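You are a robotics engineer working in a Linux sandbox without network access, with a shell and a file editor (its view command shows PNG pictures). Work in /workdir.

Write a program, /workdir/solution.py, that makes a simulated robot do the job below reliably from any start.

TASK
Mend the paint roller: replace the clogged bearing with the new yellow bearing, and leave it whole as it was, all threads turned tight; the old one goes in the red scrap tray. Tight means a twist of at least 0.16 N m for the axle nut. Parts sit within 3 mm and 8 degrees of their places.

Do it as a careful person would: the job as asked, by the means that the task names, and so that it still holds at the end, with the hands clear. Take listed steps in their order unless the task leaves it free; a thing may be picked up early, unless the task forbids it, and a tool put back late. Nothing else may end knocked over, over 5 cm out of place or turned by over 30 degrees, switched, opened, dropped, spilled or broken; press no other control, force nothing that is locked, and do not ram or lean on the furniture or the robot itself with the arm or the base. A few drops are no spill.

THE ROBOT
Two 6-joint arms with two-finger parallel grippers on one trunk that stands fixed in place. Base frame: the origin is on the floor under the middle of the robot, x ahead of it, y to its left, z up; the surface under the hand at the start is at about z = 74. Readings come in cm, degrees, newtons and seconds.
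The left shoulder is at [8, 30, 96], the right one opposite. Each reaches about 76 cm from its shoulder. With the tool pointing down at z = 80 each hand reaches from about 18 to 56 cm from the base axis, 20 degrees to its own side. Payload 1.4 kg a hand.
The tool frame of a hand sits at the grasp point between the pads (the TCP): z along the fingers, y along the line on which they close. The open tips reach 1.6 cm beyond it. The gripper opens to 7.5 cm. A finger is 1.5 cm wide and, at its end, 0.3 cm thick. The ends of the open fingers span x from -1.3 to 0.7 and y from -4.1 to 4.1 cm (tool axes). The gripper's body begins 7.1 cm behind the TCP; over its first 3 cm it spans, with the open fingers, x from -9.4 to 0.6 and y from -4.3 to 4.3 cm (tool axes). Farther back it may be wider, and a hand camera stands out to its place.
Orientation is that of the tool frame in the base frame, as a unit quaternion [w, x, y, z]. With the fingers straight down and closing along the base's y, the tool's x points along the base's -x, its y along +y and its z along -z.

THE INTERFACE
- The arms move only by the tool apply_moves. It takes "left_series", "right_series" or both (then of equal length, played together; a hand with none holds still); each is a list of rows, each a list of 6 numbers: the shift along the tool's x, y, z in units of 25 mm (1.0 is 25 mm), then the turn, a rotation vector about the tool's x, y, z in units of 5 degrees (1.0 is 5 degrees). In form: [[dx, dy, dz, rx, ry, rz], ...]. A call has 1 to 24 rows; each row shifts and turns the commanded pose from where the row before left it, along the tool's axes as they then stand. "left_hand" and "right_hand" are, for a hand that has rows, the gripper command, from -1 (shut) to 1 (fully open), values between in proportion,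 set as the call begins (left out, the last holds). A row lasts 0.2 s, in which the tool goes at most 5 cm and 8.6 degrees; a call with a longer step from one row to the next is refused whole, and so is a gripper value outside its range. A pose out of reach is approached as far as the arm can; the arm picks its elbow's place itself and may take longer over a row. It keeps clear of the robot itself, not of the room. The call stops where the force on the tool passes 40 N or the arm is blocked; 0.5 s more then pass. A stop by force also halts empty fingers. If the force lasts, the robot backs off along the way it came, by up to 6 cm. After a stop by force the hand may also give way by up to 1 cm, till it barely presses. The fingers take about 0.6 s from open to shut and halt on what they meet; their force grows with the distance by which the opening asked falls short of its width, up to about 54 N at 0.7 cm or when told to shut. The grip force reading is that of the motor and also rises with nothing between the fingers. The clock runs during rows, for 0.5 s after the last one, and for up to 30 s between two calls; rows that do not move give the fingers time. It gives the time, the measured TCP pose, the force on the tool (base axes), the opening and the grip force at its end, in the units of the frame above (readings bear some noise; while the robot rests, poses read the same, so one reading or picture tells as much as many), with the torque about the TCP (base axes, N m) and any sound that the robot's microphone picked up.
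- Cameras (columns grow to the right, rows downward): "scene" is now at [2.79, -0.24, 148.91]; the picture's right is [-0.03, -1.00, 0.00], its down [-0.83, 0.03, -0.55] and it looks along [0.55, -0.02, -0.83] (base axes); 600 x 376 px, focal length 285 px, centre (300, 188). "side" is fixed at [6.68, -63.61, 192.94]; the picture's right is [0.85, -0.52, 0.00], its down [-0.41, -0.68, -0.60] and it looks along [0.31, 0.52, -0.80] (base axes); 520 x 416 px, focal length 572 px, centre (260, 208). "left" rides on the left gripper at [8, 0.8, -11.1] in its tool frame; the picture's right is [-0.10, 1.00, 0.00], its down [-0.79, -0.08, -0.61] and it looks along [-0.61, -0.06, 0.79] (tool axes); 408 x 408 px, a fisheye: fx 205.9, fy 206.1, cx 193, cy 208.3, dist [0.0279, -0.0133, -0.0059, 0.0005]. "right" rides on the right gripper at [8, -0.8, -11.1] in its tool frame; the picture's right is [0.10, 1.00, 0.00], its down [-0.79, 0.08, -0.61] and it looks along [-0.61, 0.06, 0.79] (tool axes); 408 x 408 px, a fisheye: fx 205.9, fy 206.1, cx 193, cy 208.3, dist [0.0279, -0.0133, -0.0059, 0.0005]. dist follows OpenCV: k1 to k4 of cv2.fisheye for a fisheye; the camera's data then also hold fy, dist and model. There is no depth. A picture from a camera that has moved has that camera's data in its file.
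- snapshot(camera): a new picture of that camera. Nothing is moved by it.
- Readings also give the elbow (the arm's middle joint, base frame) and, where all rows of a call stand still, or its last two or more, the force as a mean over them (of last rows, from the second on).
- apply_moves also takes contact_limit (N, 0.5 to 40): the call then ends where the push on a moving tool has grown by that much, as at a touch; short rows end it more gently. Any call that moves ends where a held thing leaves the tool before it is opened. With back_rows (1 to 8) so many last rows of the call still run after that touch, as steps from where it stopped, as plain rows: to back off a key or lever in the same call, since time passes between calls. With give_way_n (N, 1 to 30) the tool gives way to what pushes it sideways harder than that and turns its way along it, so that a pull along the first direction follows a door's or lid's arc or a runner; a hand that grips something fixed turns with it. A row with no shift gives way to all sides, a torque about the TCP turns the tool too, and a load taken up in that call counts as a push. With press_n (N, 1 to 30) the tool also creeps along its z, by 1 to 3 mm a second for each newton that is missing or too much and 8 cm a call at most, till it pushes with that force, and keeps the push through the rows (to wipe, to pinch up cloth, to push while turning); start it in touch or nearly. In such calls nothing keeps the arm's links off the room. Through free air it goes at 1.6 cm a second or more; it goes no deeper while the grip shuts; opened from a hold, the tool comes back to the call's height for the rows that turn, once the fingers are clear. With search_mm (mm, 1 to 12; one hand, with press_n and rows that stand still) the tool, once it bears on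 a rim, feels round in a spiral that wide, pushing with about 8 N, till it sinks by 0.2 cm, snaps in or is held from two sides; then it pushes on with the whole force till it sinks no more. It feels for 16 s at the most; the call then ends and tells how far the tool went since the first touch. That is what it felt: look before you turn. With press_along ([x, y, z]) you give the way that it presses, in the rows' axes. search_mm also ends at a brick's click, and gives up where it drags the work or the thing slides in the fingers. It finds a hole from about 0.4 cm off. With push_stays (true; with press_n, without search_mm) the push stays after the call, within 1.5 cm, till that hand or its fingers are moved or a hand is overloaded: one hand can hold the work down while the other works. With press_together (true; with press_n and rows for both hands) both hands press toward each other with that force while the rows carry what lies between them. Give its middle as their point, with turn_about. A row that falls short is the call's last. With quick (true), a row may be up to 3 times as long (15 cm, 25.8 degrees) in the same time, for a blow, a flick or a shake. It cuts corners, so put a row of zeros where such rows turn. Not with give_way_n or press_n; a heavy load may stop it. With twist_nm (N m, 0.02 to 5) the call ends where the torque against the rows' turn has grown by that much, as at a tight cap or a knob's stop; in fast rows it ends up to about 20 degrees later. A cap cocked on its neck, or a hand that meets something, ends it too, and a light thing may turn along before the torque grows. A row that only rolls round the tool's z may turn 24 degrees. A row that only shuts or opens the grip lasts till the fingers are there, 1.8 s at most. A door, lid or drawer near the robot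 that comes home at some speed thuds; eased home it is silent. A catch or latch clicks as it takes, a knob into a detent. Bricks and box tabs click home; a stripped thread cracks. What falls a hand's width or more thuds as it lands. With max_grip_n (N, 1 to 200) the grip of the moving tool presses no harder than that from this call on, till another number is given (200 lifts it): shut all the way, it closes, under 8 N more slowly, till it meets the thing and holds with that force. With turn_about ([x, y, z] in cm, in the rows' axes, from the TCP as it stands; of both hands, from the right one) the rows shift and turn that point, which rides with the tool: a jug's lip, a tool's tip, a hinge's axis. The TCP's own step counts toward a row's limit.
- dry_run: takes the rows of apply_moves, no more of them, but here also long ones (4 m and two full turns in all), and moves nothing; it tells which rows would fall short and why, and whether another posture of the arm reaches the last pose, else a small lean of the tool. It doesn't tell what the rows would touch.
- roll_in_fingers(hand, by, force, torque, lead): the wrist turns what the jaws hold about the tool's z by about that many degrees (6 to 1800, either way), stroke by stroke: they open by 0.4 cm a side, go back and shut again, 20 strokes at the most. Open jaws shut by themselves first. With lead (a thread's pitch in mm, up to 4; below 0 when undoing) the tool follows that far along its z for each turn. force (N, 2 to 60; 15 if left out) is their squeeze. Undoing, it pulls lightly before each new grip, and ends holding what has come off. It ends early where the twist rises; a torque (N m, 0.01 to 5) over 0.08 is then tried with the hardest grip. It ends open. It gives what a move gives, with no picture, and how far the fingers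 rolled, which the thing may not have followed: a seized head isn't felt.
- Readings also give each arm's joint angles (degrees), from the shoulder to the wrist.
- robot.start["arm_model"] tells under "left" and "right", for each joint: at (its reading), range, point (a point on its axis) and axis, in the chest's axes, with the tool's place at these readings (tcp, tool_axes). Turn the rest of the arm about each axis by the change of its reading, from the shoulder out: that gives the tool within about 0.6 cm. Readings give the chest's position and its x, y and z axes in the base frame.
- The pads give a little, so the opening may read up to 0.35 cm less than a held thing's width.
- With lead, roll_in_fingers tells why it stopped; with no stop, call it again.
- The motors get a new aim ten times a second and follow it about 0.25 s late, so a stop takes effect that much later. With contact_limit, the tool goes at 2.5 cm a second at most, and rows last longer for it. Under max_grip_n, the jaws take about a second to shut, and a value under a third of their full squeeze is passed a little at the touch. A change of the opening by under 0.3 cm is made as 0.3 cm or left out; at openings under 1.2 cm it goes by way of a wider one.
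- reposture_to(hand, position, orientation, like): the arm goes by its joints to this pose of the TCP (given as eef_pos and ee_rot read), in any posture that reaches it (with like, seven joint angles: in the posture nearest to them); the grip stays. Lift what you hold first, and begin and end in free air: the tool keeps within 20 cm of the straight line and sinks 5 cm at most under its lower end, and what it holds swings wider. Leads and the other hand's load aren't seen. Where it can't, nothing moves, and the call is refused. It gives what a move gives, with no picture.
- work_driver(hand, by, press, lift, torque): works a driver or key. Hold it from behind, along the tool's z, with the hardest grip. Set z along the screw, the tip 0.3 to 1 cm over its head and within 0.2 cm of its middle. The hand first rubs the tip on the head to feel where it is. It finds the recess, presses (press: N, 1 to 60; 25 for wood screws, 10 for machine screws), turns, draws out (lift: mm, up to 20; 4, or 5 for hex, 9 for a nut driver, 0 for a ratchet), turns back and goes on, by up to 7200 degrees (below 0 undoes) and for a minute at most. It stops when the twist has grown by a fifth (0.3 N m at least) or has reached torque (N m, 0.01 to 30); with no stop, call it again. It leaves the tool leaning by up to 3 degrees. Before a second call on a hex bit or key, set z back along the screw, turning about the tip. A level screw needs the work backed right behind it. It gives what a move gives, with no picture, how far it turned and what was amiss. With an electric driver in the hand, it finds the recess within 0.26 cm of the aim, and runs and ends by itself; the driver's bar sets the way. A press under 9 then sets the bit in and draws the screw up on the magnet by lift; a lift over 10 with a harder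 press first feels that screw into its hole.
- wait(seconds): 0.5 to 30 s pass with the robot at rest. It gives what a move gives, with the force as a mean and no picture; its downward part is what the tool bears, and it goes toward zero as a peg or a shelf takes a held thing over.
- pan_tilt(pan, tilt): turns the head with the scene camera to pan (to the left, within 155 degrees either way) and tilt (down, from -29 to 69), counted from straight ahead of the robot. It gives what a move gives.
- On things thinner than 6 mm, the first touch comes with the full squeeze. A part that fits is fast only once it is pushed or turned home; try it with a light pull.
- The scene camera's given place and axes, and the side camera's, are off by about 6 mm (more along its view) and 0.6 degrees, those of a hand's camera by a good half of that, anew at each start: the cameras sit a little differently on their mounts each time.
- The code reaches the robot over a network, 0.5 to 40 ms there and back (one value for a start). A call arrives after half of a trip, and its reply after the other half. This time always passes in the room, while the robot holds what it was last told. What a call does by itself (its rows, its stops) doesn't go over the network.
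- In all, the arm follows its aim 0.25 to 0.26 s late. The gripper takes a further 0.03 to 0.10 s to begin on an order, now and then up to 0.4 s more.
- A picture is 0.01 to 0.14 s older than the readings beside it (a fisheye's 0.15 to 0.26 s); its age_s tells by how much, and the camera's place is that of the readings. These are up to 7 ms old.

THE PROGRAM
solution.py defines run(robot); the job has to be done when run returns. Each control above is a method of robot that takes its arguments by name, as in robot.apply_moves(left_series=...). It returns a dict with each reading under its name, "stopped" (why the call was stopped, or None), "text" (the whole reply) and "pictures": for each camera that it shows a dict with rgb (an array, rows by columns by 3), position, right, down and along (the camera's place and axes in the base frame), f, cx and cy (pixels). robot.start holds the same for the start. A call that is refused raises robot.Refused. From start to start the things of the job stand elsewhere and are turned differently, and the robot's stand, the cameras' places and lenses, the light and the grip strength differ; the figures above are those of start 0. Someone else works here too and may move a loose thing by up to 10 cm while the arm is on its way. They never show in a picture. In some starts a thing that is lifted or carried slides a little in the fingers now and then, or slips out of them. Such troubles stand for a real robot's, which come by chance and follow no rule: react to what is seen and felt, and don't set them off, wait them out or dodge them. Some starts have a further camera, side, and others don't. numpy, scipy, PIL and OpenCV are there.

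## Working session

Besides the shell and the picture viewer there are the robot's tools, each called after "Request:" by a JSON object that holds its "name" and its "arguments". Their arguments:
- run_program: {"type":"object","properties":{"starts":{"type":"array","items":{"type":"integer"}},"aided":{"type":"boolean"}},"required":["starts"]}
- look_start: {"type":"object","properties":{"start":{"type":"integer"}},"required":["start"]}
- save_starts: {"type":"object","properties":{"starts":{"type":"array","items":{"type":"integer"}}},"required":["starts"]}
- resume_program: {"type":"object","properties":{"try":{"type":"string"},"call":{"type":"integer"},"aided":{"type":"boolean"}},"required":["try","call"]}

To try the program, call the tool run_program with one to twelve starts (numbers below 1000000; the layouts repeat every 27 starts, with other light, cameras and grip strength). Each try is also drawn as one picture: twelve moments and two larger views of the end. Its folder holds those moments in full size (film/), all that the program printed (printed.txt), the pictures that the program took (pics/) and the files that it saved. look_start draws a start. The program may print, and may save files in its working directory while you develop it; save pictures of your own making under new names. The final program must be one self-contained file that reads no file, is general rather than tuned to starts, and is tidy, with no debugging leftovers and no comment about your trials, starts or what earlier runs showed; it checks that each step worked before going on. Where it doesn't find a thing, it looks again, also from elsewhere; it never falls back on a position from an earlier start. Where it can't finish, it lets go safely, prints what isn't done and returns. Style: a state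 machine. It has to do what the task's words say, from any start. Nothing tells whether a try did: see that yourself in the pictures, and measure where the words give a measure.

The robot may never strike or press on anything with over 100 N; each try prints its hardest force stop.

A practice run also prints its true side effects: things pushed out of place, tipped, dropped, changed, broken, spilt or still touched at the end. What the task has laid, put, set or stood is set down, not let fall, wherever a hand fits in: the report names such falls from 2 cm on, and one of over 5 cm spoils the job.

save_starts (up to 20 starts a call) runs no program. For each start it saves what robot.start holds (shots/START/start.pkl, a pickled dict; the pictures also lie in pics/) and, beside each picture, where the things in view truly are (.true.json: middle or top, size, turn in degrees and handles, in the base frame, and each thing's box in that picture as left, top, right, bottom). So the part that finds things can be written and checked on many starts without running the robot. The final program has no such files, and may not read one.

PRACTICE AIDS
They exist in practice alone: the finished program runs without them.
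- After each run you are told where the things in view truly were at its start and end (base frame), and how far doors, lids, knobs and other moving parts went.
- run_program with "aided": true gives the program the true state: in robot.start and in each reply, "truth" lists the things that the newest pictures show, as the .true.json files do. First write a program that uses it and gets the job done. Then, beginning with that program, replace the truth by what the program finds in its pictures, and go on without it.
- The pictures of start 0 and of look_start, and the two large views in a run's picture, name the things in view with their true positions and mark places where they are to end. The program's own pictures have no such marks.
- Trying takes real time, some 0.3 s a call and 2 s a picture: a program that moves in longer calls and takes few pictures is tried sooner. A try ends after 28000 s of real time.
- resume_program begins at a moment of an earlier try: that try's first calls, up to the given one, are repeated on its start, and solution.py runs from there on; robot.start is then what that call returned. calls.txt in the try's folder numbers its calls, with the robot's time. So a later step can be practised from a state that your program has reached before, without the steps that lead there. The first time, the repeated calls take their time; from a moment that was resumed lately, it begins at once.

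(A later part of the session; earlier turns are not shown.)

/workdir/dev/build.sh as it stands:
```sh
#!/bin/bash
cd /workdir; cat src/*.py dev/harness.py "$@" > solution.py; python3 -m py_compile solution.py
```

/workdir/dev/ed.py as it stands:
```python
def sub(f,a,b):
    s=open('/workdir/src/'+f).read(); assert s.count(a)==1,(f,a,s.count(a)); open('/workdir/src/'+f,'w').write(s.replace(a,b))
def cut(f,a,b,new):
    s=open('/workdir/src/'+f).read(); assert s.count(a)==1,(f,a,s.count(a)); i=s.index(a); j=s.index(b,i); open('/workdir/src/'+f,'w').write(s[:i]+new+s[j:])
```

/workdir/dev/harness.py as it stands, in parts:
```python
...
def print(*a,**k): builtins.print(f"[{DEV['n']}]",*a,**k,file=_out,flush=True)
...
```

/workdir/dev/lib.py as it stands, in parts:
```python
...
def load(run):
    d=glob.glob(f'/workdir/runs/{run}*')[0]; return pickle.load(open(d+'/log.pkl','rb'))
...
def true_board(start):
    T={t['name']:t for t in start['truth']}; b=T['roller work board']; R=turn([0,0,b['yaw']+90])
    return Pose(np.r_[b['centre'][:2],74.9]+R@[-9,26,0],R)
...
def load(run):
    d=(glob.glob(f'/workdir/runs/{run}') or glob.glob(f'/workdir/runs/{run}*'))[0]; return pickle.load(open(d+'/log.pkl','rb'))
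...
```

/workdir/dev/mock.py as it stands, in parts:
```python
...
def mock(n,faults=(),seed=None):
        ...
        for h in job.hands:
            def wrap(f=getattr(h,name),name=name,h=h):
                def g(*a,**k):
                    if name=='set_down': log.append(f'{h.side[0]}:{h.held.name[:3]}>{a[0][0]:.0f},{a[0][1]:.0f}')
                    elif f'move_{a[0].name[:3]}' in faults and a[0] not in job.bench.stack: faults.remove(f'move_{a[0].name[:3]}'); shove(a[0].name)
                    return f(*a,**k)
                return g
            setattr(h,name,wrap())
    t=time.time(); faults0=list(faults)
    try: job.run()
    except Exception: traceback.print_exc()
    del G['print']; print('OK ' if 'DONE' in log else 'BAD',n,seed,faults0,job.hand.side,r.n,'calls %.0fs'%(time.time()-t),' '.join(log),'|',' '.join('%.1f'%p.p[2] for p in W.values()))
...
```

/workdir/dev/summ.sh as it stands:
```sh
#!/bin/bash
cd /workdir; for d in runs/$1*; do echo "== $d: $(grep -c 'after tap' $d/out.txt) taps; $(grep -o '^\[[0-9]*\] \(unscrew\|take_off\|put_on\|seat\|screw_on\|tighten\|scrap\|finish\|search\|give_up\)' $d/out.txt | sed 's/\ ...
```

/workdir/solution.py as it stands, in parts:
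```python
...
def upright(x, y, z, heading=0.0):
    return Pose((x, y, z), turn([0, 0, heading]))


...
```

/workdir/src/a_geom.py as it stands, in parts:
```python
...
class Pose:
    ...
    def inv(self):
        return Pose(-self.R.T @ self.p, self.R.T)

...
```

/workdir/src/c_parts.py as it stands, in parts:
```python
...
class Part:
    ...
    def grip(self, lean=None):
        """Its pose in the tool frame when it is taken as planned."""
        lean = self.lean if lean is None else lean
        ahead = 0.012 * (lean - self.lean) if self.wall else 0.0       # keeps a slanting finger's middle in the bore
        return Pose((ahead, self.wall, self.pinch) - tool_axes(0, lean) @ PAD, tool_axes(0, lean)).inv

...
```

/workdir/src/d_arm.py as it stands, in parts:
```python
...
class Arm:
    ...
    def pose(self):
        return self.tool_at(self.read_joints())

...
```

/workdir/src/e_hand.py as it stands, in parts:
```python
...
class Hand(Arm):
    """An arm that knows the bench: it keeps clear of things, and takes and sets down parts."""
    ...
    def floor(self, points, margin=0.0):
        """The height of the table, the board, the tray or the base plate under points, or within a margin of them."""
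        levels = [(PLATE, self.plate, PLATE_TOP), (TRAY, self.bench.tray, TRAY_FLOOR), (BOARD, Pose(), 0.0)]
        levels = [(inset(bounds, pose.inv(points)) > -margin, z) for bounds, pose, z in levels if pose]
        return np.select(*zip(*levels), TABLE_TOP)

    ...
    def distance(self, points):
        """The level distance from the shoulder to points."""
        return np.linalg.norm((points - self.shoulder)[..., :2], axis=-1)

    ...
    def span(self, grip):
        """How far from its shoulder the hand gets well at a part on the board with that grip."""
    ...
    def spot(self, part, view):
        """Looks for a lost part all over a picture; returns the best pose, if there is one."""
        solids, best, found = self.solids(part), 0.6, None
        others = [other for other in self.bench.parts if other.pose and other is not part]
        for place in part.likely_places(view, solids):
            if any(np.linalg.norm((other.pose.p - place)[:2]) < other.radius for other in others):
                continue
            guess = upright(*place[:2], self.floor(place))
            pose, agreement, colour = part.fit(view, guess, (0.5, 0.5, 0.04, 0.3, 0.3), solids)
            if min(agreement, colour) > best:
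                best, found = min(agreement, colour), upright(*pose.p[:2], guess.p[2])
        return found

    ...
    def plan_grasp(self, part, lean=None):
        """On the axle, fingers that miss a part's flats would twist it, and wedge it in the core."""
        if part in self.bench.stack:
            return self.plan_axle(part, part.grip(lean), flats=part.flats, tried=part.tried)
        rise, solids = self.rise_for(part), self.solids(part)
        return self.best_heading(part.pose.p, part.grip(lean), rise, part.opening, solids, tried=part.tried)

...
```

```bash
cd /workdir; cat > /tmp/dbg.py <<'E'
import sys
src=open('/workdir/dev/mock.py').read()
src=src.replace("    t=time.time(); faults0","""    def f2(part,hand,leans,f=job.fetch):
        import builtins
        if part.name=='new bearing':
            builtins.print('new at',part.pose.p,[(h.side,h.distance(part.pose.p).round(1),[(l,np.round(h.plan_grasp(part,l)[1],2)) for l in (-12,0,10,25,40)],h.span(part.grip())) for h in job.hands],{p.name:p.pose.p.round(1) for p in job.bench.parts},job.reserved.values())
        return f(part,hand,leans)
    job.fetch=f2
    t=time.time(); faults0""")
exec(src)
E
python3 /tmp/dbg.py stress 1020, 2>&1 | cut -c1-900 | head -3
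```

```text
new at [ -8.01 -10.29  -0.9 ] [('left', np.float64(41.2), [(-12, np.float64(-0.22)), (0, np.float64(-0.25)), (10, np.float64(-0.41)), (25, np.float64(-0.61)), (40, np.float64(-0.76))], 53.640625), ('right', np.float64(51.1), [(-12, np.float64(-0.22)), (0, np.float64(-0.25)), (10, np.float64(-0.41)), (25, np.float64(-0.62)), (40, np.float64(-0.77))], 53.90625)] {'clogged bearing': array([ -4.1, -23.2,   0. ]), 'new bearing': array([ -8. , -10.3,  -0.9]), 'sleeve': array([  3.9, -11.6,   0. ]), 'end bearing': array([-3.2, 13.1, -0.9]), 'nut': array([ 5.4, 12.9, -0.9])} dict_values([array([ -4., -22.,   0.]), array([  4., -11.,   0.]), array([-3. , 13. , -0.9]), array([ 5. , 13. , -0.9])])
new at [ -8.01 -10.29  -0.9 ] [('left', np.float64(41.2), [(-12, np.float64(-0.22)), (0, np.float64(-0.25)), (10, np.float64(-0.41)), (25, np.float64(-0.61)), (40, np.float64(-0.76))], 53.640625), ('right', np.float64(51.1), [(-12, np.float64(-0.22)), (0, np.float64(-0.25)), (10, np.float64(-0.41)), (25, np.float64(-0.62)), (40, np.float64(-0.77))], 53.90625)] {'clogged bearing': array([ -4.1, -23.2,   0. ]), 'new bearing': array([ -8. , -10.3,  -0.9]), 'sleeve': array([  3.9, -11.6,   0. ]), 'end bearing': array([-3.2, 13.1, -0.9]), 'nut': array([ 5.4, 12.9, -0.9])} dict_values([array([ -4., -22.,   0.]), array([  4., -11.,   0.]), array([-3. , 13. , -0.9]), array([ 5. , 13. , -0.9])])
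new at [ -8.01 -10.29  -0.9 ] [('left', np.float64(41.2), [(-12, np.float64(-0.22)), (0, np.float64(-0.25)), (10, np.float64(-0.41)), (25, np.float64(-0.61)), (40, np.float64(-0.76))], 53.640625), ('right', np.float64(51.1), [(-12, np.float64(-0.22)), (0, np.float64(-0.25)), (10, np.float64(-0.41)), (25, np.float64(-0.62)), (40, np.float64(-0.77))], 53.90625)] {'clogged bearing': array([ -4.1, -23.2,   0. ]), 'new bearing': array([ -8. , -10.3,  -0.9]), 'sleeve': array([  3.9, -11.6,   0. ]), 'end bearing': array([-3.2, 13.1, -0.9]), 'nut': array([ 5.4, 12.9, -0.9])} dict_values([array([ -4., -22.,   0.]), array([  4., -11.,   0.]), array([-3. , 13. , -0.9]), array([ 5. , 13. , -0.9])])
```

```bash
cd /workdir; cat > /tmp/nb.py <<'E'
exec(open('/workdir/dev/lib.py').read())
for d in sorted(glob.glob('/workdir/shots/*'),key=lambda d:(int(d.split('/')[-1])%27,d)):
    n=int(d.split('/')[-1])
    T={t['name']:t for f in sorted(glob.glob(f'{d}/pics/*.true.json')) for t in json.load(open(f))['things']}
    B=true_board({'truth':list(T.values())})
    if 'new yellow bearing' in T: print(n,n%27,B.inv(T['new yellow bearing']['centre']).round(1),end=' | ')
E
python3 /tmp/nb.py
```

```text
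0 0 [  2.8 -21.4   0.8] | 216 0 [  2.8 -21.4   0.8] | 243 0 [  2.8 -21.4   0.8] | 27 0 [  2.8 -21.4   0.8] | 270 0 [  2.8 -21.4   0.8] | 297 0 [  2.8 -21.4   0.8] | 1 1 [-0.5 -9.9  0.8] | 217 1 [-0.5 -9.9  0.8] | 244 1 [-0.5 -9.9  0.8] | 271 1 [-0.5 -9.9  0.8] | 28 1 [-0.5 -9.9  0.8] | 298 1 [-0.5 -9.9  0.8] | 2 2 [ -7.4 -10.4   0.8] | 218 2 [ -7.4 -10.4   0.8] | 245 2 [ -7.4 -10.4   0.8] | 272 2 [ -7.4 -10.4   0.8] | 29 2 [ -7.4 -10.4   0.8] | 299 2 [ -7.4 -10.4   0.8] | 219 3 [ -3.6 -18.1   0.8] | 246 3 [ -3.6 -18.1   0.8] | 273 3 [ -3.6 -18.1   0.8] | 3 3 [ -3.6 -18.1   0.8] | 30 3 [ -3.6 -18.1   0.8] | 220 4 [  1.9 -19.9   0.8] | 247 4 [  1.9 -19.9   0.8] | 274 4 [  1.9 -19.9   0.8] | 31 4 [  1.9 -19.9   0.8] | 4 4 [  1.9 -19.9   0.8] | 221 5 [ -6.8 -12.7   0.8] | 248 5 [ -6.8 -12.7   0.8] | 275 5 [ -6.8 -12.7   0.8] | 32 5 [ -6.8 -12.7   0.8] | 5 5 [ -6.8 -12.7   0.8] | 222 6 [ -3.8 -18.2   0.8] | 249 6 [ -3.8 -18.2   0.8] | 276 6 [ -3.8 -18.2   0.8] | 33 6 [ -3.8 -18.2   0.8] | 6 6 [ -3.8 -18.2   0.8] | 223 7 [  4.2 -10.2   0.8] | 250 7 [  4.2 -10.2   0.8] | 277 7 [  4.2 -10.2   0.8] | 34 7 [  4.2 -10.2   0.8] | 7 7 [  4.2 -10.2   0.8] | 224 8 [ -0.1 -12.1   0.8] | 251 8 [ -0.1 -12.1   0.8] | 278 8 [ -0.1 -12.1   0.8] | 35 8 [ -0.1 -12.1   0.8] | 8 8 [ -0.1 -12.1   0.8] | 225 9 [  2.6 -12.2   0.8] | 252 9 [  2.6 -12.2   0.8] | 279 9 [  2.6 -12.2   0.8] | 36 9 [  2.6 -12.2   0.8] | 9 9 [  2.6 -12.2   0.8] | 10 10 [  0.2 -22.3   0.8] | 226 10 [  0.2 -22.3   0.8] | 253 10 [  0.2 -22.3   0.8] | 280 10 [  0.2 -22.3   0.8] | 37 10 [  0.2 -22.3   0.8] | 11 11 [  1.4 -10.4   0.8] | 200 11 [  1.4 -10.4   0.8] | 227 11 [  1.4 -10.4   0.8] | 254 11 [  1.4 -10.4   0.8] | 281 11 [  1.4 -10.4   0.8] | 38 11 [  1.4 -10.4   0.8] | 12 12 [ -4.  -17.9   0.8] | 120 12 [ -4.  -17.9   0.8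] | 201 12 [ -4.  -17.9   0.8] | 228 12 [ -4.  -17.9   0.8] | 255 12 [ -4.  -17.9   0.8] | 282 12 [ -4.  -17.9   0.8] | 39 12 [ -4.  -17.9   0.8] | 66 12 [ -4.  -17.9   0.8] | 93 12 [ -4.  -17.9   0.8] | 121 13 [ -5.4 -19.4   0.8] | 13 13 [ -5.4 -19.4   0.8] | 202 13 [ -5.4 -19.4   0.8] | 229 13 [ -5.4 -19.4   0.8] | 256 13 [ -5.4 -19.4   0.8] | 283 13 [ -5.4 -19.4   0.8] | 40 13 [ -5.4 -19.4   0.8] | 67 13 [ -5.4 -19.4   0.8] | 94 13 [ -5.4 -19.4   0.8] | 14 14 [  1.5 -12.1   0.8] | 203 14 [  1.5 -12.1   0.8] | 230 14 [  1.5 -12.1   0.8] | 257 14 [  1.5 -12.1   0.8] | 284 14 [  1.5 -12.1   0.8] | 41 14 [  1.5 -12.1   0.8] | 15 15 [ -3.2 -16.5   0.8] | 204 15 [ -3.2 -16.5   0.8] | 231 15 [ -3.2 -16.5   0.8] | 258 15 [ -3.2 -16.5   0.8] | 285 15 [ -3.2 -16.5   0.8] | 42 15 [ -3.2 -16.5   0.8] | 16 16 [  0.  -20.5   0.8] | 205 16 [  0.  -20.5   0.8] | 232 16 [  0.  -20.5   0.8] | 259 16 [  0.  -20.5   0.8] | 286 16 [  0.  -20.5   0.8] | 43 16 [  0.  -20.5   0.8] | 17 17 [ -4.3 -15.1   0.8] | 206 17 [ -4.3 -15.1   0.8] | 233 17 [ -4.3 -15.1   0.8] | 260 17 [ -4.3 -15.1   0.8] | 287 17 [ -4.3 -15.1   0.8] | 44 17 [ -4.3 -15.1   0.8] | 18 18 [ -4.9 -19.5   0.8] | 207 18 [ -4.9 -19.5   0.8] | 234 18 [ -4.9 -19.5   0.8] | 261 18 [ -4.9 -19.5   0.8] | 288 18 [ -4.9 -19.5   0.8] | 45 18 [ -4.9 -19.5   0.8] | 19 19 [  0.7 -17.1   0.8] | 208 19 [  0.7 -17.1   0.8] | 235 19 [  0.7 -17.1   0.8] | 262 19 [  0.7 -17.1   0.8] | 289 19 [  0.7 -17.1   0.8] | 46 19 [  0.7 -17.1   0.8] | 20 20 [ -6.3 -12.3   0.8] | 209 20 [ -6.3 -12.3   0.8] | 236 20 [ -6.3 -12.3   0.8] | 263 20 [ -6.3 -12.3   0.8] | 290 20 [ -6.3 -12.3   0.8] | 47 20 [ -6.3 -12.3   0.8] | 21 21 [  6.1 -12.5   0.8] | 210 21 [  6.1 -12.5   0.8] | 237 21 [  6.1 -12.5   0.8] | 264 21 [  6.1 -12.5   0.8] | 291 21 [  6.1 -12.5   0.8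] | 48 21 [  6.1 -12.5   0.8] | 211 22 [  0.1 -18.6   0.8] | 22 22 [  0.1 -18.6   0.8] | 238 22 [  0.1 -18.6   0.8] | 265 22 [  0.1 -18.6   0.8] | 292 22 [  0.1 -18.6   0.8] | 49 22 [  0.1 -18.6   0.8] | 212 23 [  3.9 -19.1   0.8] | 23 23 [  3.9 -19.1   0.8] | 239 23 [  3.9 -19.1   0.8] | 266 23 [  3.9 -19.1   0.8] | 293 23 [  3.9 -19.1   0.8] | 50 23 [  3.9 -19.1   0.8] | 213 24 [  2.2 -21.7   0.8] | 24 24 [  2.2 -21.7   0.8] | 240 24 [  2.2 -21.7   0.8] | 267 24 [  2.2 -21.7   0.8] | 294 24 [  2.2 -21.7   0.8] | 51 24 [  2.2 -21.7   0.8] | 214 25 [ -2.8 -22.6   0.8] | 241 25 [ -2.8 -22.6   0.8] | 25 25 [ -2.8 -22.6   0.8] | 268 25 [ -2.8 -22.6   0.8] | 295 25 [ -2.8 -22.6   0.8] | 52 25 [ -2.8 -22.6   0.8] | 215 26 [  5.9 -17.6   0.8] | 242 26 [  5.9 -17.6   0.8] | 26 26 [  5.9 -17.6   0.8] | 269 26 [  5.9 -17.6   0.8] | 296 26 [  5.9 -17.6   0.8] | 53 26 [  5.9 -17.6   0.8] | 
```

```bash
cd /workdir; cat > /tmp/e.py <<'E'
exec(open('/workdir/dev/ed.py').read())
sub('e_hand.py','guess = upright(*place[:2], self.floor(place))','guess = upright(*place[:2], self.floor(place, part.radius / 2))')
E
python3 /tmp/e.py; python3 dev/mock.py stress 1020, | cut -c1-250; python3 dev/mock.py 12,13,21 | cut -c1-250; cat src/*.py > solution.py; python3 -m py_compile solution.py; python3 -m pyflakes solution.py 2>&1 | head
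mkdir -p old/src_056; cp src/*.py old/src_056/
```

```text
OK  218 1020 ['move_sle'] left 520 calls 15s l:nut>5,13 l:end>-3,13 l:sle>4,-11 l:clo>-4,-23 MOVED sle 12.2,-10.1 {sleeve is not where it was.} l:sle>2,-12 r:clo>8,-52 DONE | 0.4 3.0 3.5 12.9 14.0
OK  12 None [] right 502 calls 15s r:nut>8,-20 r:end>13,-14 r:sle>15,-23 r:clo>4,-14 r:clo>8,-52 DONE | 0.4 3.0 3.5 12.9 14.0
OK  13 None [] right 494 calls 17s r:nut>3,-21 r:end>9,-16 r:sle>15,-9 r:clo>1,-14 r:clo>8,-52 DONE | 0.4 3.0 3.5 12.9 14.0
OK  21 None [] left 519 calls 17s l:nut>5,13 l:end>-3,13 l:sle>-4,-10 l:clo>-4,-24 l:new>2,18 r:clo>8,-52 DONE | 0.4 3.0 3.5 12.9 14.0
python3.13: No module named pyflakes
```

```bash
cd /workdir; bash dev/build.sh; tail -25 dev/harness.py
```

```text
    n=DEV['n']; e0=(self.pose@(a[2] if len(a)>2 else Pose())).step_to(pose); e=_settle(self,pose,*a,**k); print('      settle',DEV['n']-n,'calls',e0[:3],'->',e[:3],'%.1f deg'%np.linalg.norm(e[3:])); return e
Arm.settle=_settle2
_ft=find_tray
def find_tray(*a):
    r=_ft(*a); t=[t for t in DEV['truth'] if t['name']=='red scrap tray']
    print('   tray',r and (r.p,turn_of(r.R)[2].round(1)),t and DEV['B'].inv(t[0]['centre'])); return r
_cal=Hand.calibrate
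def _cal2(self,*a):
    _cal(self,*a); print('   state',self.state[:6],'mount',self.given_mounts[0].step_to(self.true_mount))
Hand.calibrate=_cal2
def truth_line(self):
    for p in self.bench.parts:
        t=true_of(p)
        if t: print('   TRUE',p.name,t[0],'tilt',t[1],'foot %.1f'%t[2],'| believed',p.pose and p.pose.p)
_rec=Job.recover
def _rec2(self):
    if DEV['B']: self.link.view('scene'); truth_line(self)
    return _rec(self)
Job.recover=_rec2
def run(robot):
    try:
        if 'truth' in robot.start: DEV['B']=true_board(robot.start)
        Job(robot).run()
    except Exception: pexc()
    finally: devsave(robot)
```

Request:
{"name": "run_program", "arguments": {"starts": [425,426,427,428,429,430,431,432,433,434,444,445], "aided": true}}

```text
start 425: the program ran to its end; ended at 1268 s after 807 calls; force stops 0; side effects: none; picture: runs/056_start425/film.png
truly, at the start (base frame, cm): new yellow bearing middle [41.7, 10.7, 75.7], turned 93.0 degrees; short roller sleeve middle [48.0, 23.0, 83.3], turned -90.0 degrees; black end bearing middle [48.0, 23.0, 88.3], turned -90.0 degrees; axle nut middle [48.0, 23.0, 89.7], turned -90.0 degrees; clogged bearing middle [48.0, 23.0, 78.7], turned -90.0 degrees; roller scrap top [56.0, -28.5, 75.3], turned -90.0 degrees; red scrap tray middle [56.0, -28.5, 76.0], turned -90.0 degrees; clamped roller frame middle [55.7, 23.0, 82.6], turned -90.0 degrees; roller work board middle [57.0, -3.0, 74.4], turned -90.0 degrees; wax pot middle [79.7, 32.0, 77.1], turned -90.0 degrees; green touch-up pot middle [79.7, 24.0, 77.5], turned -90.0 degrees
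truly, at the end (base frame, cm): new yellow bearing middle [48.0, 23.1, 78.7], turned -89.0 degrees; short roller sleeve middle [48.0, 22.9, 83.3], turned -98.0 degrees; black end bearing middle [48.0, 23.0, 88.3], turned -78.0 degrees; axle nut middle [48.0, 23.0, 89.7], turned -97.0 degrees; clogged bearing middle [56.3, -28.6, 76.1], turned 40.0 degrees; roller scrap top [56.0, -28.5, 75.3], turned -90.0 degrees; red scrap tray middle [56.0, -28.5, 76.0], turned -90.0 degrees; clamped roller frame middle [55.7, 23.0, 82.6], turned -90.0 degrees

start 426: the program ran to its end; ended at 1264 s after 789 calls; force stops 0; side effects: none; picture: runs/056_start426/film.png
truly, at the start (base frame, cm): new yellow bearing middle [54.1, 5.5, 75.7], turned -114.0 degrees; short roller sleeve middle [48.0, 18.0, 83.3], turned -90.0 degrees; black end bearing middle [48.0, 18.0, 88.3], turned -90.0 degrees; axle nut middle [48.0, 18.0, 89.7], turned -90.0 degrees; clogged bearing middle [48.0, 18.0, 78.7], turned -90.0 degrees; roller scrap top [56.0, -33.5, 75.3], turned -90.0 degrees; red scrap tray middle [56.0, -33.5, 76.0], turned -90.0 degrees; clamped roller frame middle [55.7, 18.0, 82.6], turned -90.0 degrees; roller work board middle [57.0, -8.0, 74.4], turned -90.0 degrees; wax pot middle [79.7, 27.0, 77.1], turned -90.0 degrees; green touch-up pot middle [79.7, 19.0, 77.5], turned -90.0 degrees
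truly, at the end (base frame, cm): new yellow bearing middle [48.0, 18.0, 78.7], turned 117.0 degrees; short roller sleeve middle [47.9, 17.8, 83.3], turned -96.0 degrees; black end bearing middle [48.0, 17.9, 88.3], turned -83.0 degrees; axle nut middle [48.0, 17.9, 89.7], turned -82.0 degrees; clogged bearing middle [56.1, -33.7, 76.1], turned -53.0 degrees; roller scrap top [56.0, -33.5, 75.3], turned -90.0 degrees; red scrap tray middle [56.0, -33.5, 76.0], turned -90.0 degrees; clamped roller frame middle [55.7, 18.0, 82.6], turned -90.0 degrees

start 427: the program ran to its end; ended at 1269 s after 789 calls; force stops 0; side effects: none; picture: runs/056_start427/film.png
truly, at the start (base frame, cm): new yellow bearing middle [43.1, 14.4, 75.7], turned -36.0 degrees; short roller sleeve middle [43.0, 33.0, 83.3], turned -90.0 degrees; black end bearing middle [43.0, 33.0, 88.3], turned -90.0 degrees; axle nut middle [43.0, 33.0, 89.7], turned -90.0 degrees; clogged bearing middle [43.0, 33.0, 78.7], turned -90.0 degrees; roller scrap top [51.0, -18.5, 75.3], turned -90.0 degrees; red scrap tray middle [51.0, -18.5, 76.0], turned -90.0 degrees; roller work board middle [52.0, 7.0, 74.4], turned -90.0 degrees; clamped roller frame middle [50.7, 33.0, 82.6], turned -90.0 degrees
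truly, at the end (base frame, cm): new yellow bearing middle [43.1, 33.1, 78.7], turned 99.0 degrees; short roller sleeve middle [43.1, 33.0, 83.3], turned -131.0 degrees; black end bearing middle [43.1, 33.1, 88.3], turned -108.0 degrees; axle nut middle [43.0, 33.0, 89.7], turned -87.0 degrees; clogged bearing middle [50.8, -19.3, 76.1], turned 57.0 degrees; roller scrap top [51.0, -18.5, 75.3], turned -90.0 degrees; red scrap tray middle [51.0, -18.5, 76.0], turned -90.0 degrees

start 428: the program ran to its end; ended at 1207 s after 772 calls; force stops 0; side effects: none; picture: runs/056_start428/film.png
truly, at the start (base frame, cm): new yellow bearing middle [51.9, 3.9, 75.7], turned 60.0 degrees; short roller sleeve middle [48.0, 23.0, 83.3], turned -90.0 degrees; black end bearing middle [48.0, 23.0, 88.3], turned -90.0 degrees; axle nut middle [48.0, 23.0, 89.7], turned -90.0 degrees; clogged bearing middle [48.0, 23.0, 78.7], turned -90.0 degrees; roller scrap top [56.0, -28.5, 75.3], turned -90.0 degrees; red scrap tray middle [56.0, -28.5, 76.0], turned -90.0 degrees; clamped roller frame middle [55.7, 23.0, 82.6], turned -90.0 degrees; roller work board middle [57.0, -3.0, 74.4], turned -90.0 degrees; wax pot middle [79.7, 32.0, 77.1], turned -90.0 degrees; green touch-up pot middle [79.7, 24.0, 77.5], turned -90.0 degrees
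truly, at the end (base frame, cm): new yellow bearing middle [48.0, 23.0, 78.7], turned -60.0 degrees; short roller sleeve middle [47.8, 23.0, 83.3], turned -97.0 degrees; black end bearing middle [48.0, 23.1, 88.3], turned -77.0 degrees; axle nut middle [48.0, 23.0, 89.7], turned -90.0 degrees; clogged bearing middle [55.7, -28.8, 76.1], turned 34.0 degrees; roller scrap top [56.0, -28.5, 75.3], turned -90.0 degrees; red scrap tray middle [56.0, -28.5, 76.0], turned -90.0 degrees; clamped roller frame middle [55.7, 23.0, 82.6], turned -90.0 degrees

start 429: the program ran to its end; ended at 1234 s after 786 calls; force stops 0; side effects: none; picture: runs/056_start429/film.png
truly, at the start (base frame, cm): new yellow bearing middle [50.2, 6.3, 75.7], turned -93.0 degrees; short roller sleeve middle [48.0, 28.0, 83.3], turned -90.0 degrees; black end bearing middle [48.0, 28.0, 88.3], turned -90.0 degrees; axle nut middle [48.0, 28.0, 89.7], turned -90.0 degrees; clogged bearing middle [48.0, 28.0, 78.7], turned -90.0 degrees; roller scrap top [56.0, -23.5, 75.3], turned -90.0 degrees; red scrap tray middle [56.0, -23.5, 76.0], turned -90.0 degrees; roller work board middle [57.0, 2.0, 74.4], turned -90.0 degrees
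truly, at the end (base frame, cm): new yellow bearing middle [48.0, 28.1, 78.7], turned -68.0 degrees; short roller sleeve middle [48.0, 28.0, 83.3], turned -96.0 degrees; black end bearing middle [48.1, 28.0, 88.4], turned -70.0 degrees; axle nut middle [48.1, 28.0, 89.7], turned -79.0 degrees; clogged bearing middle [56.0, -23.7, 76.1], turned -94.0 degrees; roller scrap top [56.0, -23.5, 75.3], turned -90.0 degrees; red scrap tray middle [56.0, -23.5, 76.0], turned -90.0 degrees

start 430: the program ran to its end; ended at 738 s after 476 calls; force stops 0; side effects: none; picture: runs/056_start430/film.png
truly, at the start (base frame, cm): new yellow bearing middle [45.2, -4.6, 75.7], turned 104.0 degrees; short roller sleeve middle [48.0, 18.0, 83.3], turned -90.0 degrees; black end bearing middle [48.0, 18.0, 88.3], turned -90.0 degrees; axle nut middle [48.0, 18.0, 89.7], turned -90.0 degrees; clogged bearing middle [48.0, 18.0, 78.7], turned -90.0 degrees; roller scrap top [56.0, -33.5, 75.3], turned -90.0 degrees; red scrap tray middle [56.0, -33.5, 76.0], turned -90.0 degrees; clamped roller frame middle [55.7, 18.0, 82.6], turned -90.0 degrees; roller work board middle [57.0, -8.0, 74.4], turned -90.0 degrees; wax pot middle [79.7, 27.0, 77.1], turned -90.0 degrees; green touch-up pot middle [79.7, 19.0, 77.5], turned -90.0 degrees
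truly, at the end (base frame, cm): new yellow bearing middle [46.7, 11.5, 76.2], turned -5.0 degrees; orange roller core middle [50.9, 9.3, 79.9], turned -109.0 degrees; short roller sleeve middle [50.9, 9.2, 79.8], turned -111.0 degrees; black end bearing middle [44.9, 31.4, 74.5], turned -65.0 degrees; axle nut middle [52.6, 31.5, 74.7], turned -67.0 degrees; clogged bearing middle [44.0, 2.9, 75.7], turned 31.0 degrees; roller scrap top [56.0, -33.5, 75.3], turned -90.0 degrees; red scrap tray middle [56.0, -33.5, 76.0], turned -90.0 degrees; clamped roller frame middle [55.8, 18.0, 82.6], turned -90.0 degrees

start 431: the program ran to its end; ended at 1408 s after 924 calls; force stops 0; side effects: none; picture: runs/056_start431/film.png
truly, at the start (base frame, cm): new yellow bearing middle [53.9, 5.4, 75.7], turned 112.0 degrees; short roller sleeve middle [48.0, 23.0, 83.3], turned -90.0 degrees; black end bearing middle [48.0, 23.0, 88.3], turned -90.0 degrees; axle nut middle [48.0, 23.0, 89.7], turned -90.0 degrees; clogged bearing middle [48.0, 23.0, 78.7], turned -90.0 degrees; roller scrap top [56.0, -28.5, 75.3], turned -90.0 degrees; red scrap tray middle [56.0, -28.5, 76.0], turned -90.0 degrees; clamped roller frame middle [55.7, 23.0, 82.6], turned -90.0 degrees; roller work board middle [57.0, -3.0, 74.4], turned -90.0 degrees; wax pot middle [79.7, 32.0, 77.1], turned -90.0 degrees; green touch-up pot middle [79.7, 24.0, 77.5], turned -90.0 degrees
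truly, at the end (base frame, cm): new yellow bearing middle [47.9, 23.0, 78.7], turned 32.0 degrees; short roller sleeve middle [47.9, 22.9, 83.3], turned -96.0 degrees; black end bearing middle [48.0, 23.0, 88.3], turned -76.0 degrees; axle nut middle [48.0, 23.0, 89.7], turned -94.0 degrees; clogged bearing middle [56.0, -28.6, 76.1], turned 48.0 degrees; roller scrap top [56.0, -28.5, 75.3], turned -90.0 degrees; red scrap tray middle [56.0, -28.5, 76.0], turned -90.0 degrees; clamped roller frame middle [55.7, 23.0, 82.6], turned -90.0 degrees

start 432: the program ran to its end; ended at 1233 s after 785 calls; force stops 0; side effects: none; picture: runs/056_start432/film.png
truly, at the start (base frame, cm): new yellow bearing middle [45.8, 1.6, 75.7], turned -177.0 degrees; short roller sleeve middle [43.0, 23.0, 83.3], turned -90.0 degrees; black end bearing middle [43.0, 23.0, 88.3], turned -90.0 degrees; axle nut middle [43.0, 23.0, 89.7], turned -90.0 degrees; clogged bearing middle [43.0, 23.0, 78.7], turned -90.0 degrees; roller scrap top [51.0, -28.5, 75.3], turned -90.0 degrees; red scrap tray middle [51.0, -28.5, 76.0], turned -90.0 degrees; clamped roller frame middle [50.7, 23.0, 82.6], turned -90.0 degrees; roller work board middle [52.0, -3.0, 74.4], turned -90.0 degrees; wax pot middle [74.7, 32.0, 77.1], turned -90.0 degrees; green touch-up pot middle [74.7, 24.0, 77.5], turned -90.0 degrees
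truly, at the end (base frame, cm): new yellow bearing middle [43.0, 23.0, 78.7], turned -147.0 degrees; short roller sleeve middle [42.9, 22.9, 83.3], turned -85.0 degrees; black end bearing middle [43.0, 22.9, 88.4], turned -79.0 degrees; axle nut middle [43.0, 22.9, 89.7], turned -81.0 degrees; clogged bearing middle [50.9, -28.7, 76.1], turned -170.0 degrees; roller scrap top [51.0, -28.5, 75.3], turned -90.0 degrees; red scrap tray middle [51.0, -28.5, 76.0], turned -90.0 degrees; clamped roller frame middle [50.8, 23.0, 82.6], turned -90.0 degrees

start 433: the program ran to its end; ended at 1334 s after 891 calls; force stops 0; side effects: none; picture: runs/056_start433/film.png
truly, at the start (base frame, cm): new yellow bearing middle [47.5, 13.1, 75.7], turned 167.0 degrees; short roller sleeve middle [48.0, 23.0, 83.3], turned -90.0 degrees; black end bearing middle [48.0, 23.0, 88.3], turned -90.0 degrees; axle nut middle [48.0, 23.0, 89.7], turned -90.0 degrees; clogged bearing middle [48.0, 23.0, 78.7], turned -90.0 degrees; roller scrap top [56.0, -28.5, 75.3], turned -90.0 degrees; red scrap tray middle [56.0, -28.5, 76.0], turned -90.0 degrees; clamped roller frame middle [55.7, 23.0, 82.6], turned -90.0 degrees; roller work board middle [57.0, -3.0, 74.4], turned -90.0 degrees; wax pot middle [79.7, 32.0, 77.1], turned -90.0 degrees; green touch-up pot middle [79.7, 24.0, 77.5], turned -90.0 degrees
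truly, at the end (base frame, cm): new yellow bearing middle [48.0, 23.0, 78.7], turned 168.0 degrees; short roller sleeve middle [48.0, 23.0, 83.3], turned -147.0 degrees; black end bearing middle [48.0, 23.0, 88.4], turned -78.0 degrees; axle nut middle [48.0, 23.0, 89.7], turned -96.0 degrees; clogged bearing middle [56.2, -28.8, 76.1], turned 72.0 degrees; roller scrap top [56.0, -28.5, 75.3], turned -90.0 degrees; red scrap tray middle [56.0, -28.5, 76.0], turned -90.0 degrees; clamped roller frame middle [55.7, 23.0, 82.6], turned -90.0 degrees

start 434: the program ran to its end; ended at 661 s after 399 calls; force stops 0; side effects: roller nut on the floor; picture: runs/056_start434/film.png
truly, at the start (base frame, cm): new yellow bearing middle [40.6, 7.6, 75.7], turned -43.0 degrees; short roller sleeve middle [48.0, 18.0, 83.3], turned -90.0 degrees; black end bearing middle [48.0, 18.0, 88.3], turned -90.0 degrees; axle nut middle [48.0, 18.0, 89.7], turned -90.0 degrees; clogged bearing middle [48.0, 18.0, 78.7], turned -90.0 degrees; roller scrap top [56.0, -33.5, 75.3], turned -90.0 degrees; red scrap tray middle [56.0, -33.5, 76.0], turned -90.0 degrees; clamped roller frame middle [55.7, 18.0, 82.6], turned -90.0 degrees; roller work board middle [57.0, -8.0, 74.4], turned -90.0 degrees; wax pot middle [79.7, 27.0, 77.1], turned -90.0 degrees; green touch-up pot middle [79.7, 19.0, 77.5], turned -90.0 degrees
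truly, at the end (base frame, cm): new yellow bearing middle [40.6, 7.6, 75.7], turned -43.0 degrees; short roller sleeve middle [48.0, 18.0, 83.3], turned -90.0 degrees; black end bearing middle [48.0, 18.0, 88.3], turned -90.0 degrees; axle nut middle [45.8, -12.7, 0.7], turned -92.0 degrees; roller scrap top [56.0, -33.5, 75.3], turned -90.0 degrees; red scrap tray middle [56.0, -33.5, 76.0], turned -90.0 degrees; clamped roller frame middle [55.7, 18.0, 82.6], turned -90.0 degrees

start 444: the program ran to its end; ended at 1274 s after 753 calls; force stops 0; side effects: none; picture: runs/056_start444/film.png
truly, at the start (base frame, cm): new yellow bearing middle [27.6, -20.5, 75.7], turned -169.0 degrees; short roller sleeve middle [43.1, -10.6, 83.3], turned -135.0 degrees; black end bearing middle [43.1, -10.6, 88.3], turned -135.0 degrees; axle nut middle [43.1, -10.6, 89.7], turned -135.0 degrees; clogged bearing middle [43.1, -10.6, 78.7], turned -135.0 degrees; roller scrap top [12.4, -52.7, 75.3], turned -135.0 degrees; roller work board middle [31.1, -35.4, 74.4], turned -135.0 degrees; clamped roller frame middle [48.6, -16.1, 82.6], turned -135.0 degrees; green touch-up pot middle [66.3, -32.3, 77.5], turned -135.0 degrees; wax pot middle [71.9, -26.7, 77.1], turned -135.0 degrees; roller leaflet middle [51.7, -62.2, 87.3], turned -131.0 degrees; orange touch-up pot middle [73.3, -39.4, 77.5], turned -135.0 degrees; red scrap tray middle [12.4, -52.7, 76.0], turned -135.0 degrees; touch-up goods board middle [76.2, -36.6, 74.4], turned -135.0 degrees; blue touch-up pot middle [79.0, -33.7, 77.5], turned -135.0 degrees; filler stick middle [80.4, -46.5, 79.3], turned -135.0 degrees
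truly, at the end (base frame, cm): new yellow bearing middle [43.1, -10.6, 78.7], turned -37.0 degrees; short roller sleeve middle [43.1, -10.7, 83.3], turned -134.0 degrees; black end bearing middle [43.1, -10.6, 88.3], turned -129.0 degrees; axle nut middle [43.2, -10.6, 89.7], turned -169.0 degrees; clogged bearing middle [12.3, -52.7, 76.1], turned 76.0 degrees; roller scrap top [12.4, -52.7, 75.3], turned -135.0 degrees; roller work board middle [31.1, -35.4, 74.4], turned -135.0 degrees; roller leaflet middle [51.7, -62.2, 87.3], turned -131.0 degrees; red scrap tray middle [12.4, -52.7, 76.0], turned -135.0 degrees; clamped roller frame middle [48.6, -16.1, 82.6], turned -135.0 degrees; green touch-up pot middle [66.3, -32.3, 77.5], turned -135.0 degrees

start 445: the program ran to its end; ended at 1271 s after 767 calls; force stops 0; side effects: none; picture: runs/056_start445/film.png
truly, at the start (base frame, cm): new yellow bearing middle [29.1, -16.9, 75.7], turned 135.0 degrees; short roller sleeve middle [46.7, -7.1, 83.3], turned -135.0 degrees; black end bearing middle [46.7, -7.1, 88.3], turned -135.0 degrees; axle nut middle [46.7, -7.1, 89.7], turned -135.0 degrees; clogged bearing middle [46.7, -7.1, 78.7], turned -135.0 degrees; roller scrap top [15.9, -49.1, 75.3], turned -135.0 degrees; roller work board middle [34.6, -31.8, 74.4], turned -135.0 degrees; clamped roller frame middle [52.1, -12.6, 82.6], turned -135.0 degrees; roller leaflet middle [54.3, -58.8, 87.3], turned -129.0 degrees; green touch-up pot middle [69.8, -28.8, 77.5], turned -135.0 degrees; red scrap tray middle [15.9, -49.1, 76.0], turned -135.0 degrees; wax pot middle [75.4, -23.1, 77.1], turned -135.0 degrees; orange touch-up pot middle [76.9, -35.9, 77.5], turned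 -135.0 degrees; touch-up goods board middle [79.7, -33.0, 74.4], turned -135.0 degrees; blue touch-up pot middle [82.5, -30.2, 77.5], turned -135.0 degrees
truly, at the end (base frame, cm): new yellow bearing middle [46.6, -7.0, 78.7], turned -164.0 degrees; short roller sleeve middle [46.7, -7.1, 83.3], turned -146.0 degrees; black end bearing middle [46.6, -7.0, 88.3], turned -107.0 degrees; axle nut middle [46.7, -7.1, 89.7], turned -127.0 degrees; clogged bearing middle [15.6, -49.0, 76.1], turned -140.0 degrees; roller scrap top [15.9, -49.2, 75.3], turned -135.0 degrees; red scrap tray middle [15.9, -49.2, 76.0], turned -135.0 degrees; roller leaflet middle [54.3, -58.8, 87.3], turned -129.0 degrees; roller work board middle [34.7, -31.8, 74.4], turned -135.0 degrees; yellow duster middle [30.6, -84.6, 76.3], its own corners [[28.9, -72.7, 74.1], [25.1, -80.7, 74.1], [18.1, -86.6, 74.6], [38.4, -85.7, 74.1]], 26% lying open; clamped roller frame middle [52.1, -12.5, 82.6], turned -135.0 degrees
```

```bash
cd /workdir; bash dev/summ.sh 056 6; echo; grep -n -B28 -A8 -m1 "Trouble" runs/056_start434/out.txt | cut -c1-190
```

```text
== runs/056_start425: 5 taps; 24sea 27uns 177tak 210tak 256tak 293put 338sea 362put 424sea 449put 482sea 532put 581scr 718tig 741scr 804fin 
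== runs/056_start426: 4 taps; 25sea 28uns 188tak 221tak 262tak 298put 347sea 368put 406sea 422put 465sea 487put 522scr 674tig 695scr 736sea 739scr 786fin 
[673] STOPPED stopped in row 2 (left hand): the held thing left the tool; the commanded pose is now the measured one
[722] Trouble: the clogged bearing is not where it was.
== runs/056_start427: 4 taps; 25sea 28uns 170tak 206tak 324tak 362put 394sea 418put 457sea 478put 512sea 525put 571scr 699tig 721scr 786fin 
== runs/056_start428: 4 taps; 24sea 27uns 199tak 234tak 275tak 310put 360sea 375put 429sea 440put 491sea 505put 540scr 677tig 704scr 769fin 
== runs/056_start429: 4 taps; 25sea 28uns 187tak 222tak 262tak 297put 355sea 393put 444sea 465put 498sea 532put 567scr 692tig 719scr 783fin 
== runs/056_start430: 0 taps; 25sea 28uns 204tak 236tak 270tak 310put 361sea 364put 374sea 374put 384sea 384put 394sea 394put 404sea 404put 414sea 414put 424sea 424put 434sea 434put 444sea 444put 454sea 454put 464sea 464put 474sea 474put 474giv 
[339] STOPPED stopped in row 7 (left hand): the held thing left the tool; the commanded pose is now the measured one
[339] SOUND heard: thud
[340] Trouble: the left arm was stopped: stopped in row 7 (left hand): the held thing left the tool; the commanded pose is now the
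[364] Trouble: the left hand cannot get at the new bearing.
[374] Trouble: the left hand cannot get at the new bearing.
[384] Trouble: the left hand cannot get at the new bearing.
== runs/056_start431: 8 taps; 24sea 27uns 194tak 228tak 269tak 305put 427sea 440put 479sea 502put 567sea 606put 646scr 809tig 828scr 868sea 874scr 921fin 
[808] STOPPED stopped in row 7 (left hand): the held thing left the tool; the commanded pose is now the measured one
[855] Trouble: the clogged bearing is not where it was.
== runs/056_start432: 5 taps; 24sea 27uns 179tak 214tak 255tak 294put 356sea 369put 416sea 441put 474sea 495put 560scr 697tig 718scr 782fin 
[305] STOPPED stopped in row 1 (left hand): the held thing left the tool; the commanded pose is now the measured one
[696] STOPPED stopped in row 24 (left hand): the held thing left the tool; the commanded pose is now the measured one
== runs/056_start433: 6 taps; 24sea 27uns 194tak 233tak 301tak 338put 410sea 448put 516sea 533put 568sea 598put 641scr 798tig 819scr 888fin 
[797] STOPPED stopped in row 22 (left hand): the held thing left the tool; the commanded pose is now the measured one
== runs/056_start434: 0 taps; 24sea 27uns 202sea 285sea 352sea 399giv 
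[179] STOPPED stopped in row 16 (left hand): the held thing left the tool; the commanded pose is now the measured one
[179] SOUND heard: thud, thud, thud, thud
[180] Trouble: the left arm was stopped: stopped in row 16 (left hand): the held thing left the tool; the commanded pose is now th
[265] Trouble: the nut is nowhere in sight.
[332] Trouble: the nut is nowhere in sight.
[399] Trouble: the nut is nowhere in sight.
== runs/056_start444: 4 taps; 25sea 28uns 186tak 220tak 261tak 302put 343sea 366put 421sea 444put 482sea 496put 536scr 648tig 696scr 749fin 
== runs/056_start445: 4 taps; 25sea 28uns 197tak 232tak 268tak 307put 348sea 365put 431sea 442put 481sea 494put 540scr 688tig 710scr 763fin 
[687] STOPPED stopped in row 6 (right hand): the held thing left the tool; the commanded pose is now the measured one

80-[140]      fit end bearing [-0.    0.04 12.91] tilt 0.0 moved [-0.01  0.03  0.01] agree 0.80 col 0.99 | err [-0.    0.04  0.06] tilt 0 foot 12.9
81-[140]      fit nut [ 0.    0.06 14.64] tilt 0.0 moved [ 0.01  0.01 -0.05] agree 0.97 col 0.98 | err [ 0.    0.06 -0.01] tilt 0 foot 14.7
82-[140]      fit nut [-0.01  0.05 14.65] tilt 0.0 moved [-0.02  0.03 -0.01] agree 0.97 col 0.98 | err [-0.01  0.05 -0.  ] tilt 0 foot 14.7
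83-[140]     = measure_nut 0.64
84-[142]     after turn_wrist tcp [ 0.25  0.12 17.55] lag [ 0.2 -0.6 -0.2  0.6 -0.4 -0.4] F [0.3, 0.7, -0.7] T [0.06, -0.07, 0.04] w 3.82 0.0
85-[143]       settle 0 calls [ 0.08 -0.02  0.04] -> [ 0.08 -0.02  0.04] 0.2 deg
86-[145]     after shut tcp [-0.06  0.23 16.7 ] lag [ 0.2 -0.4 -0.  -0.1 -0.5 -0.1] F [0.0, 0.8, 0.2] T [0.05, 0.2, 0.02] w 2.54 54.6
87-[146]     after turn_wrist tcp [-0.19 -0.25 16.78] lag [-0.1 -0.4 -0.5  0.2  1.4  0.9] F [0.2, -0.8, 0.0] T [-0.28, -0.31, -0.06] w 2.54 55.1
88-[148]     after turn_wrist tcp [ 0.11  0.22 17.33] lag [ 0.3 -0.6 -0.3  0.4 -0.4 -0.3] F [-1.7, 0.9, -1.9] T [0.03, -0.06, 0.07] w 3.86 0.0
89-[157]       settle 8 calls [ 0.1  -0.04  0.21] -> [ 0.05 -0.07 -0.04] 0.2 deg
90-[159]     after shut tcp [ 0.02  0.29 16.84] lag [ 0.1  0.  -0.4 -0.  -0.   0.1] F [-2.4, 0.9, -0.2] T [0.01, -0.14, 0.02] w 2.58 55.6
91-[160]     after turn_wrist tcp [-0.17 -0.22 16.89] lag [-0.2 -0.1 -0.3  0.1  1.   0.5] F [-4.0, 0.1, 0.0] T [-0.23, -0.43, -0.1] w 2.58 55.1
92-[162]      fit nut [-0.    0.03 14.76] tilt 0.1 moved [ 0.   -0.02 -0.02] agree 0.92 col 0.98 | err [-0.    0.03  0.01] tilt 0 foot 14.8
93-[164]     after nut_is_free part [ 0.03  0.06 14.77] lag [-0.2 -0.2  1.  -1.   0.9  0.4] F [1.9, -0.5, 2.3] T [0.02, 0.17, -0.05] w 2.58 55.2
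94-[166]     after turn_wrist tcp [ 0.26  0.1  17.4 ] lag [ 0.1 -0.3 -0.3  0.8 -0.7 -0.6] F [1.8, 0.1, -0.4] T [0.01, -0.05, 0.08] w 3.87 0.0
95-[167]       settle 0 calls [ 0.03  0.05 -0.02] -> [ 0.03  0.05 -0.02] 0.4 deg
96-[169]     after shut tcp [ 0.    0.15 16.88] lag [ 0.2 -0.1  0.7 -0.6 -0.3 -0.2] F [1.4, 0.0, 1.3] T [0.04, -0.1, 0.06] w 2.42 55.0
97-[170]     after turn_wrist tcp [-0.16 -0.19 16.96] lag [-0.2 -0.5 -0.2  0.6  0.8  0.3] F [1.1, 0.3, 0.0] T [-0.01, 0.0, -0.05] w 2.42 55.3
98-[172]      fit nut [ 0.02  0.05 14.83] tilt 0.0 moved [ 0.02 -0.   -0.02] agree 0.92 col 0.99 | err [ 0.02  0.05 -0.02] tilt 0 foot 14.8
99-[173]     after nut_is_free part [ 0.19  0.07 15.78] lag [-0.2 -0.5 -0.4  0.4  0.7  0.3] F [-2.6, 1.4, -3.1] T [-0.04, -0.06, -0.01] w 2.42 55.1
100-[173] set_aside
101-[174]     after carry part [ 0.   -0.18 16.78] lag [ 0.1 -0.8 -0.6  0.5 -0.2  0.2] F [-1.1, 1.1, -2.0] T [-0.01, -0.07, -0.01] w 2.42 54.7
102-[176]      fit nut [ 0.04  0.03 16.75] tilt 0.0 moved [ 0.03  0.03 -0.02] agree 0.95 col 0.97 | err [0.04 0.03 0.  ] tilt 0 foot 16.7
103-[178]     after shut part [ 0.09  0.07 16.78] lag [ 0.1 -0.7 -0.5  0.4 -0.2  0.2] F [2.2, -0.4, -1.0] T [0.0, -0.03, 0.02] w 2.48 8.7
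104-[178]  set_down [ 5.  13.  -0.9]
105-[178]   travel [ 4.62 13.03  3.73]
106-[179] STOPPED stopped in row 16 (left hand): the held thing left the tool; the commanded pose is now the measured one
107-[179] SOUND heard: thud, thud, thud, thud
108:[180] Trouble: the left arm was stopped: stopped in row 16 (left hand): the held thing left the tool; the commanded pose is now the measured one.
109-[181]    TRUE clogged bearing [0.  0.  3.8] tilt 0 foot 3.0 | believed [0. 0. 3.]
110-[181]    TRUE new bearing [ -7.4 -10.4   0.8] tilt 0 foot 0.0 | believed [ -7.34 -10.42   0.  ]
111-[181]    TRUE sleeve [0.  0.  8.4] tilt 0 foot 3.5 | believed [0.  0.  3.5]
112-[181]    TRUE end bearing [ 0.   0.  13.4] tilt 0 foot 12.9 | believed [-0.    0.04 12.9 ]
113-[181]    TRUE nut [ -2.2 -30.7 -74.2] tilt 0 foot -74.9 | believed [ 0.04  0.03 16.75]
114-[181] recover
115-[183] inspect
116-[183]  park
```

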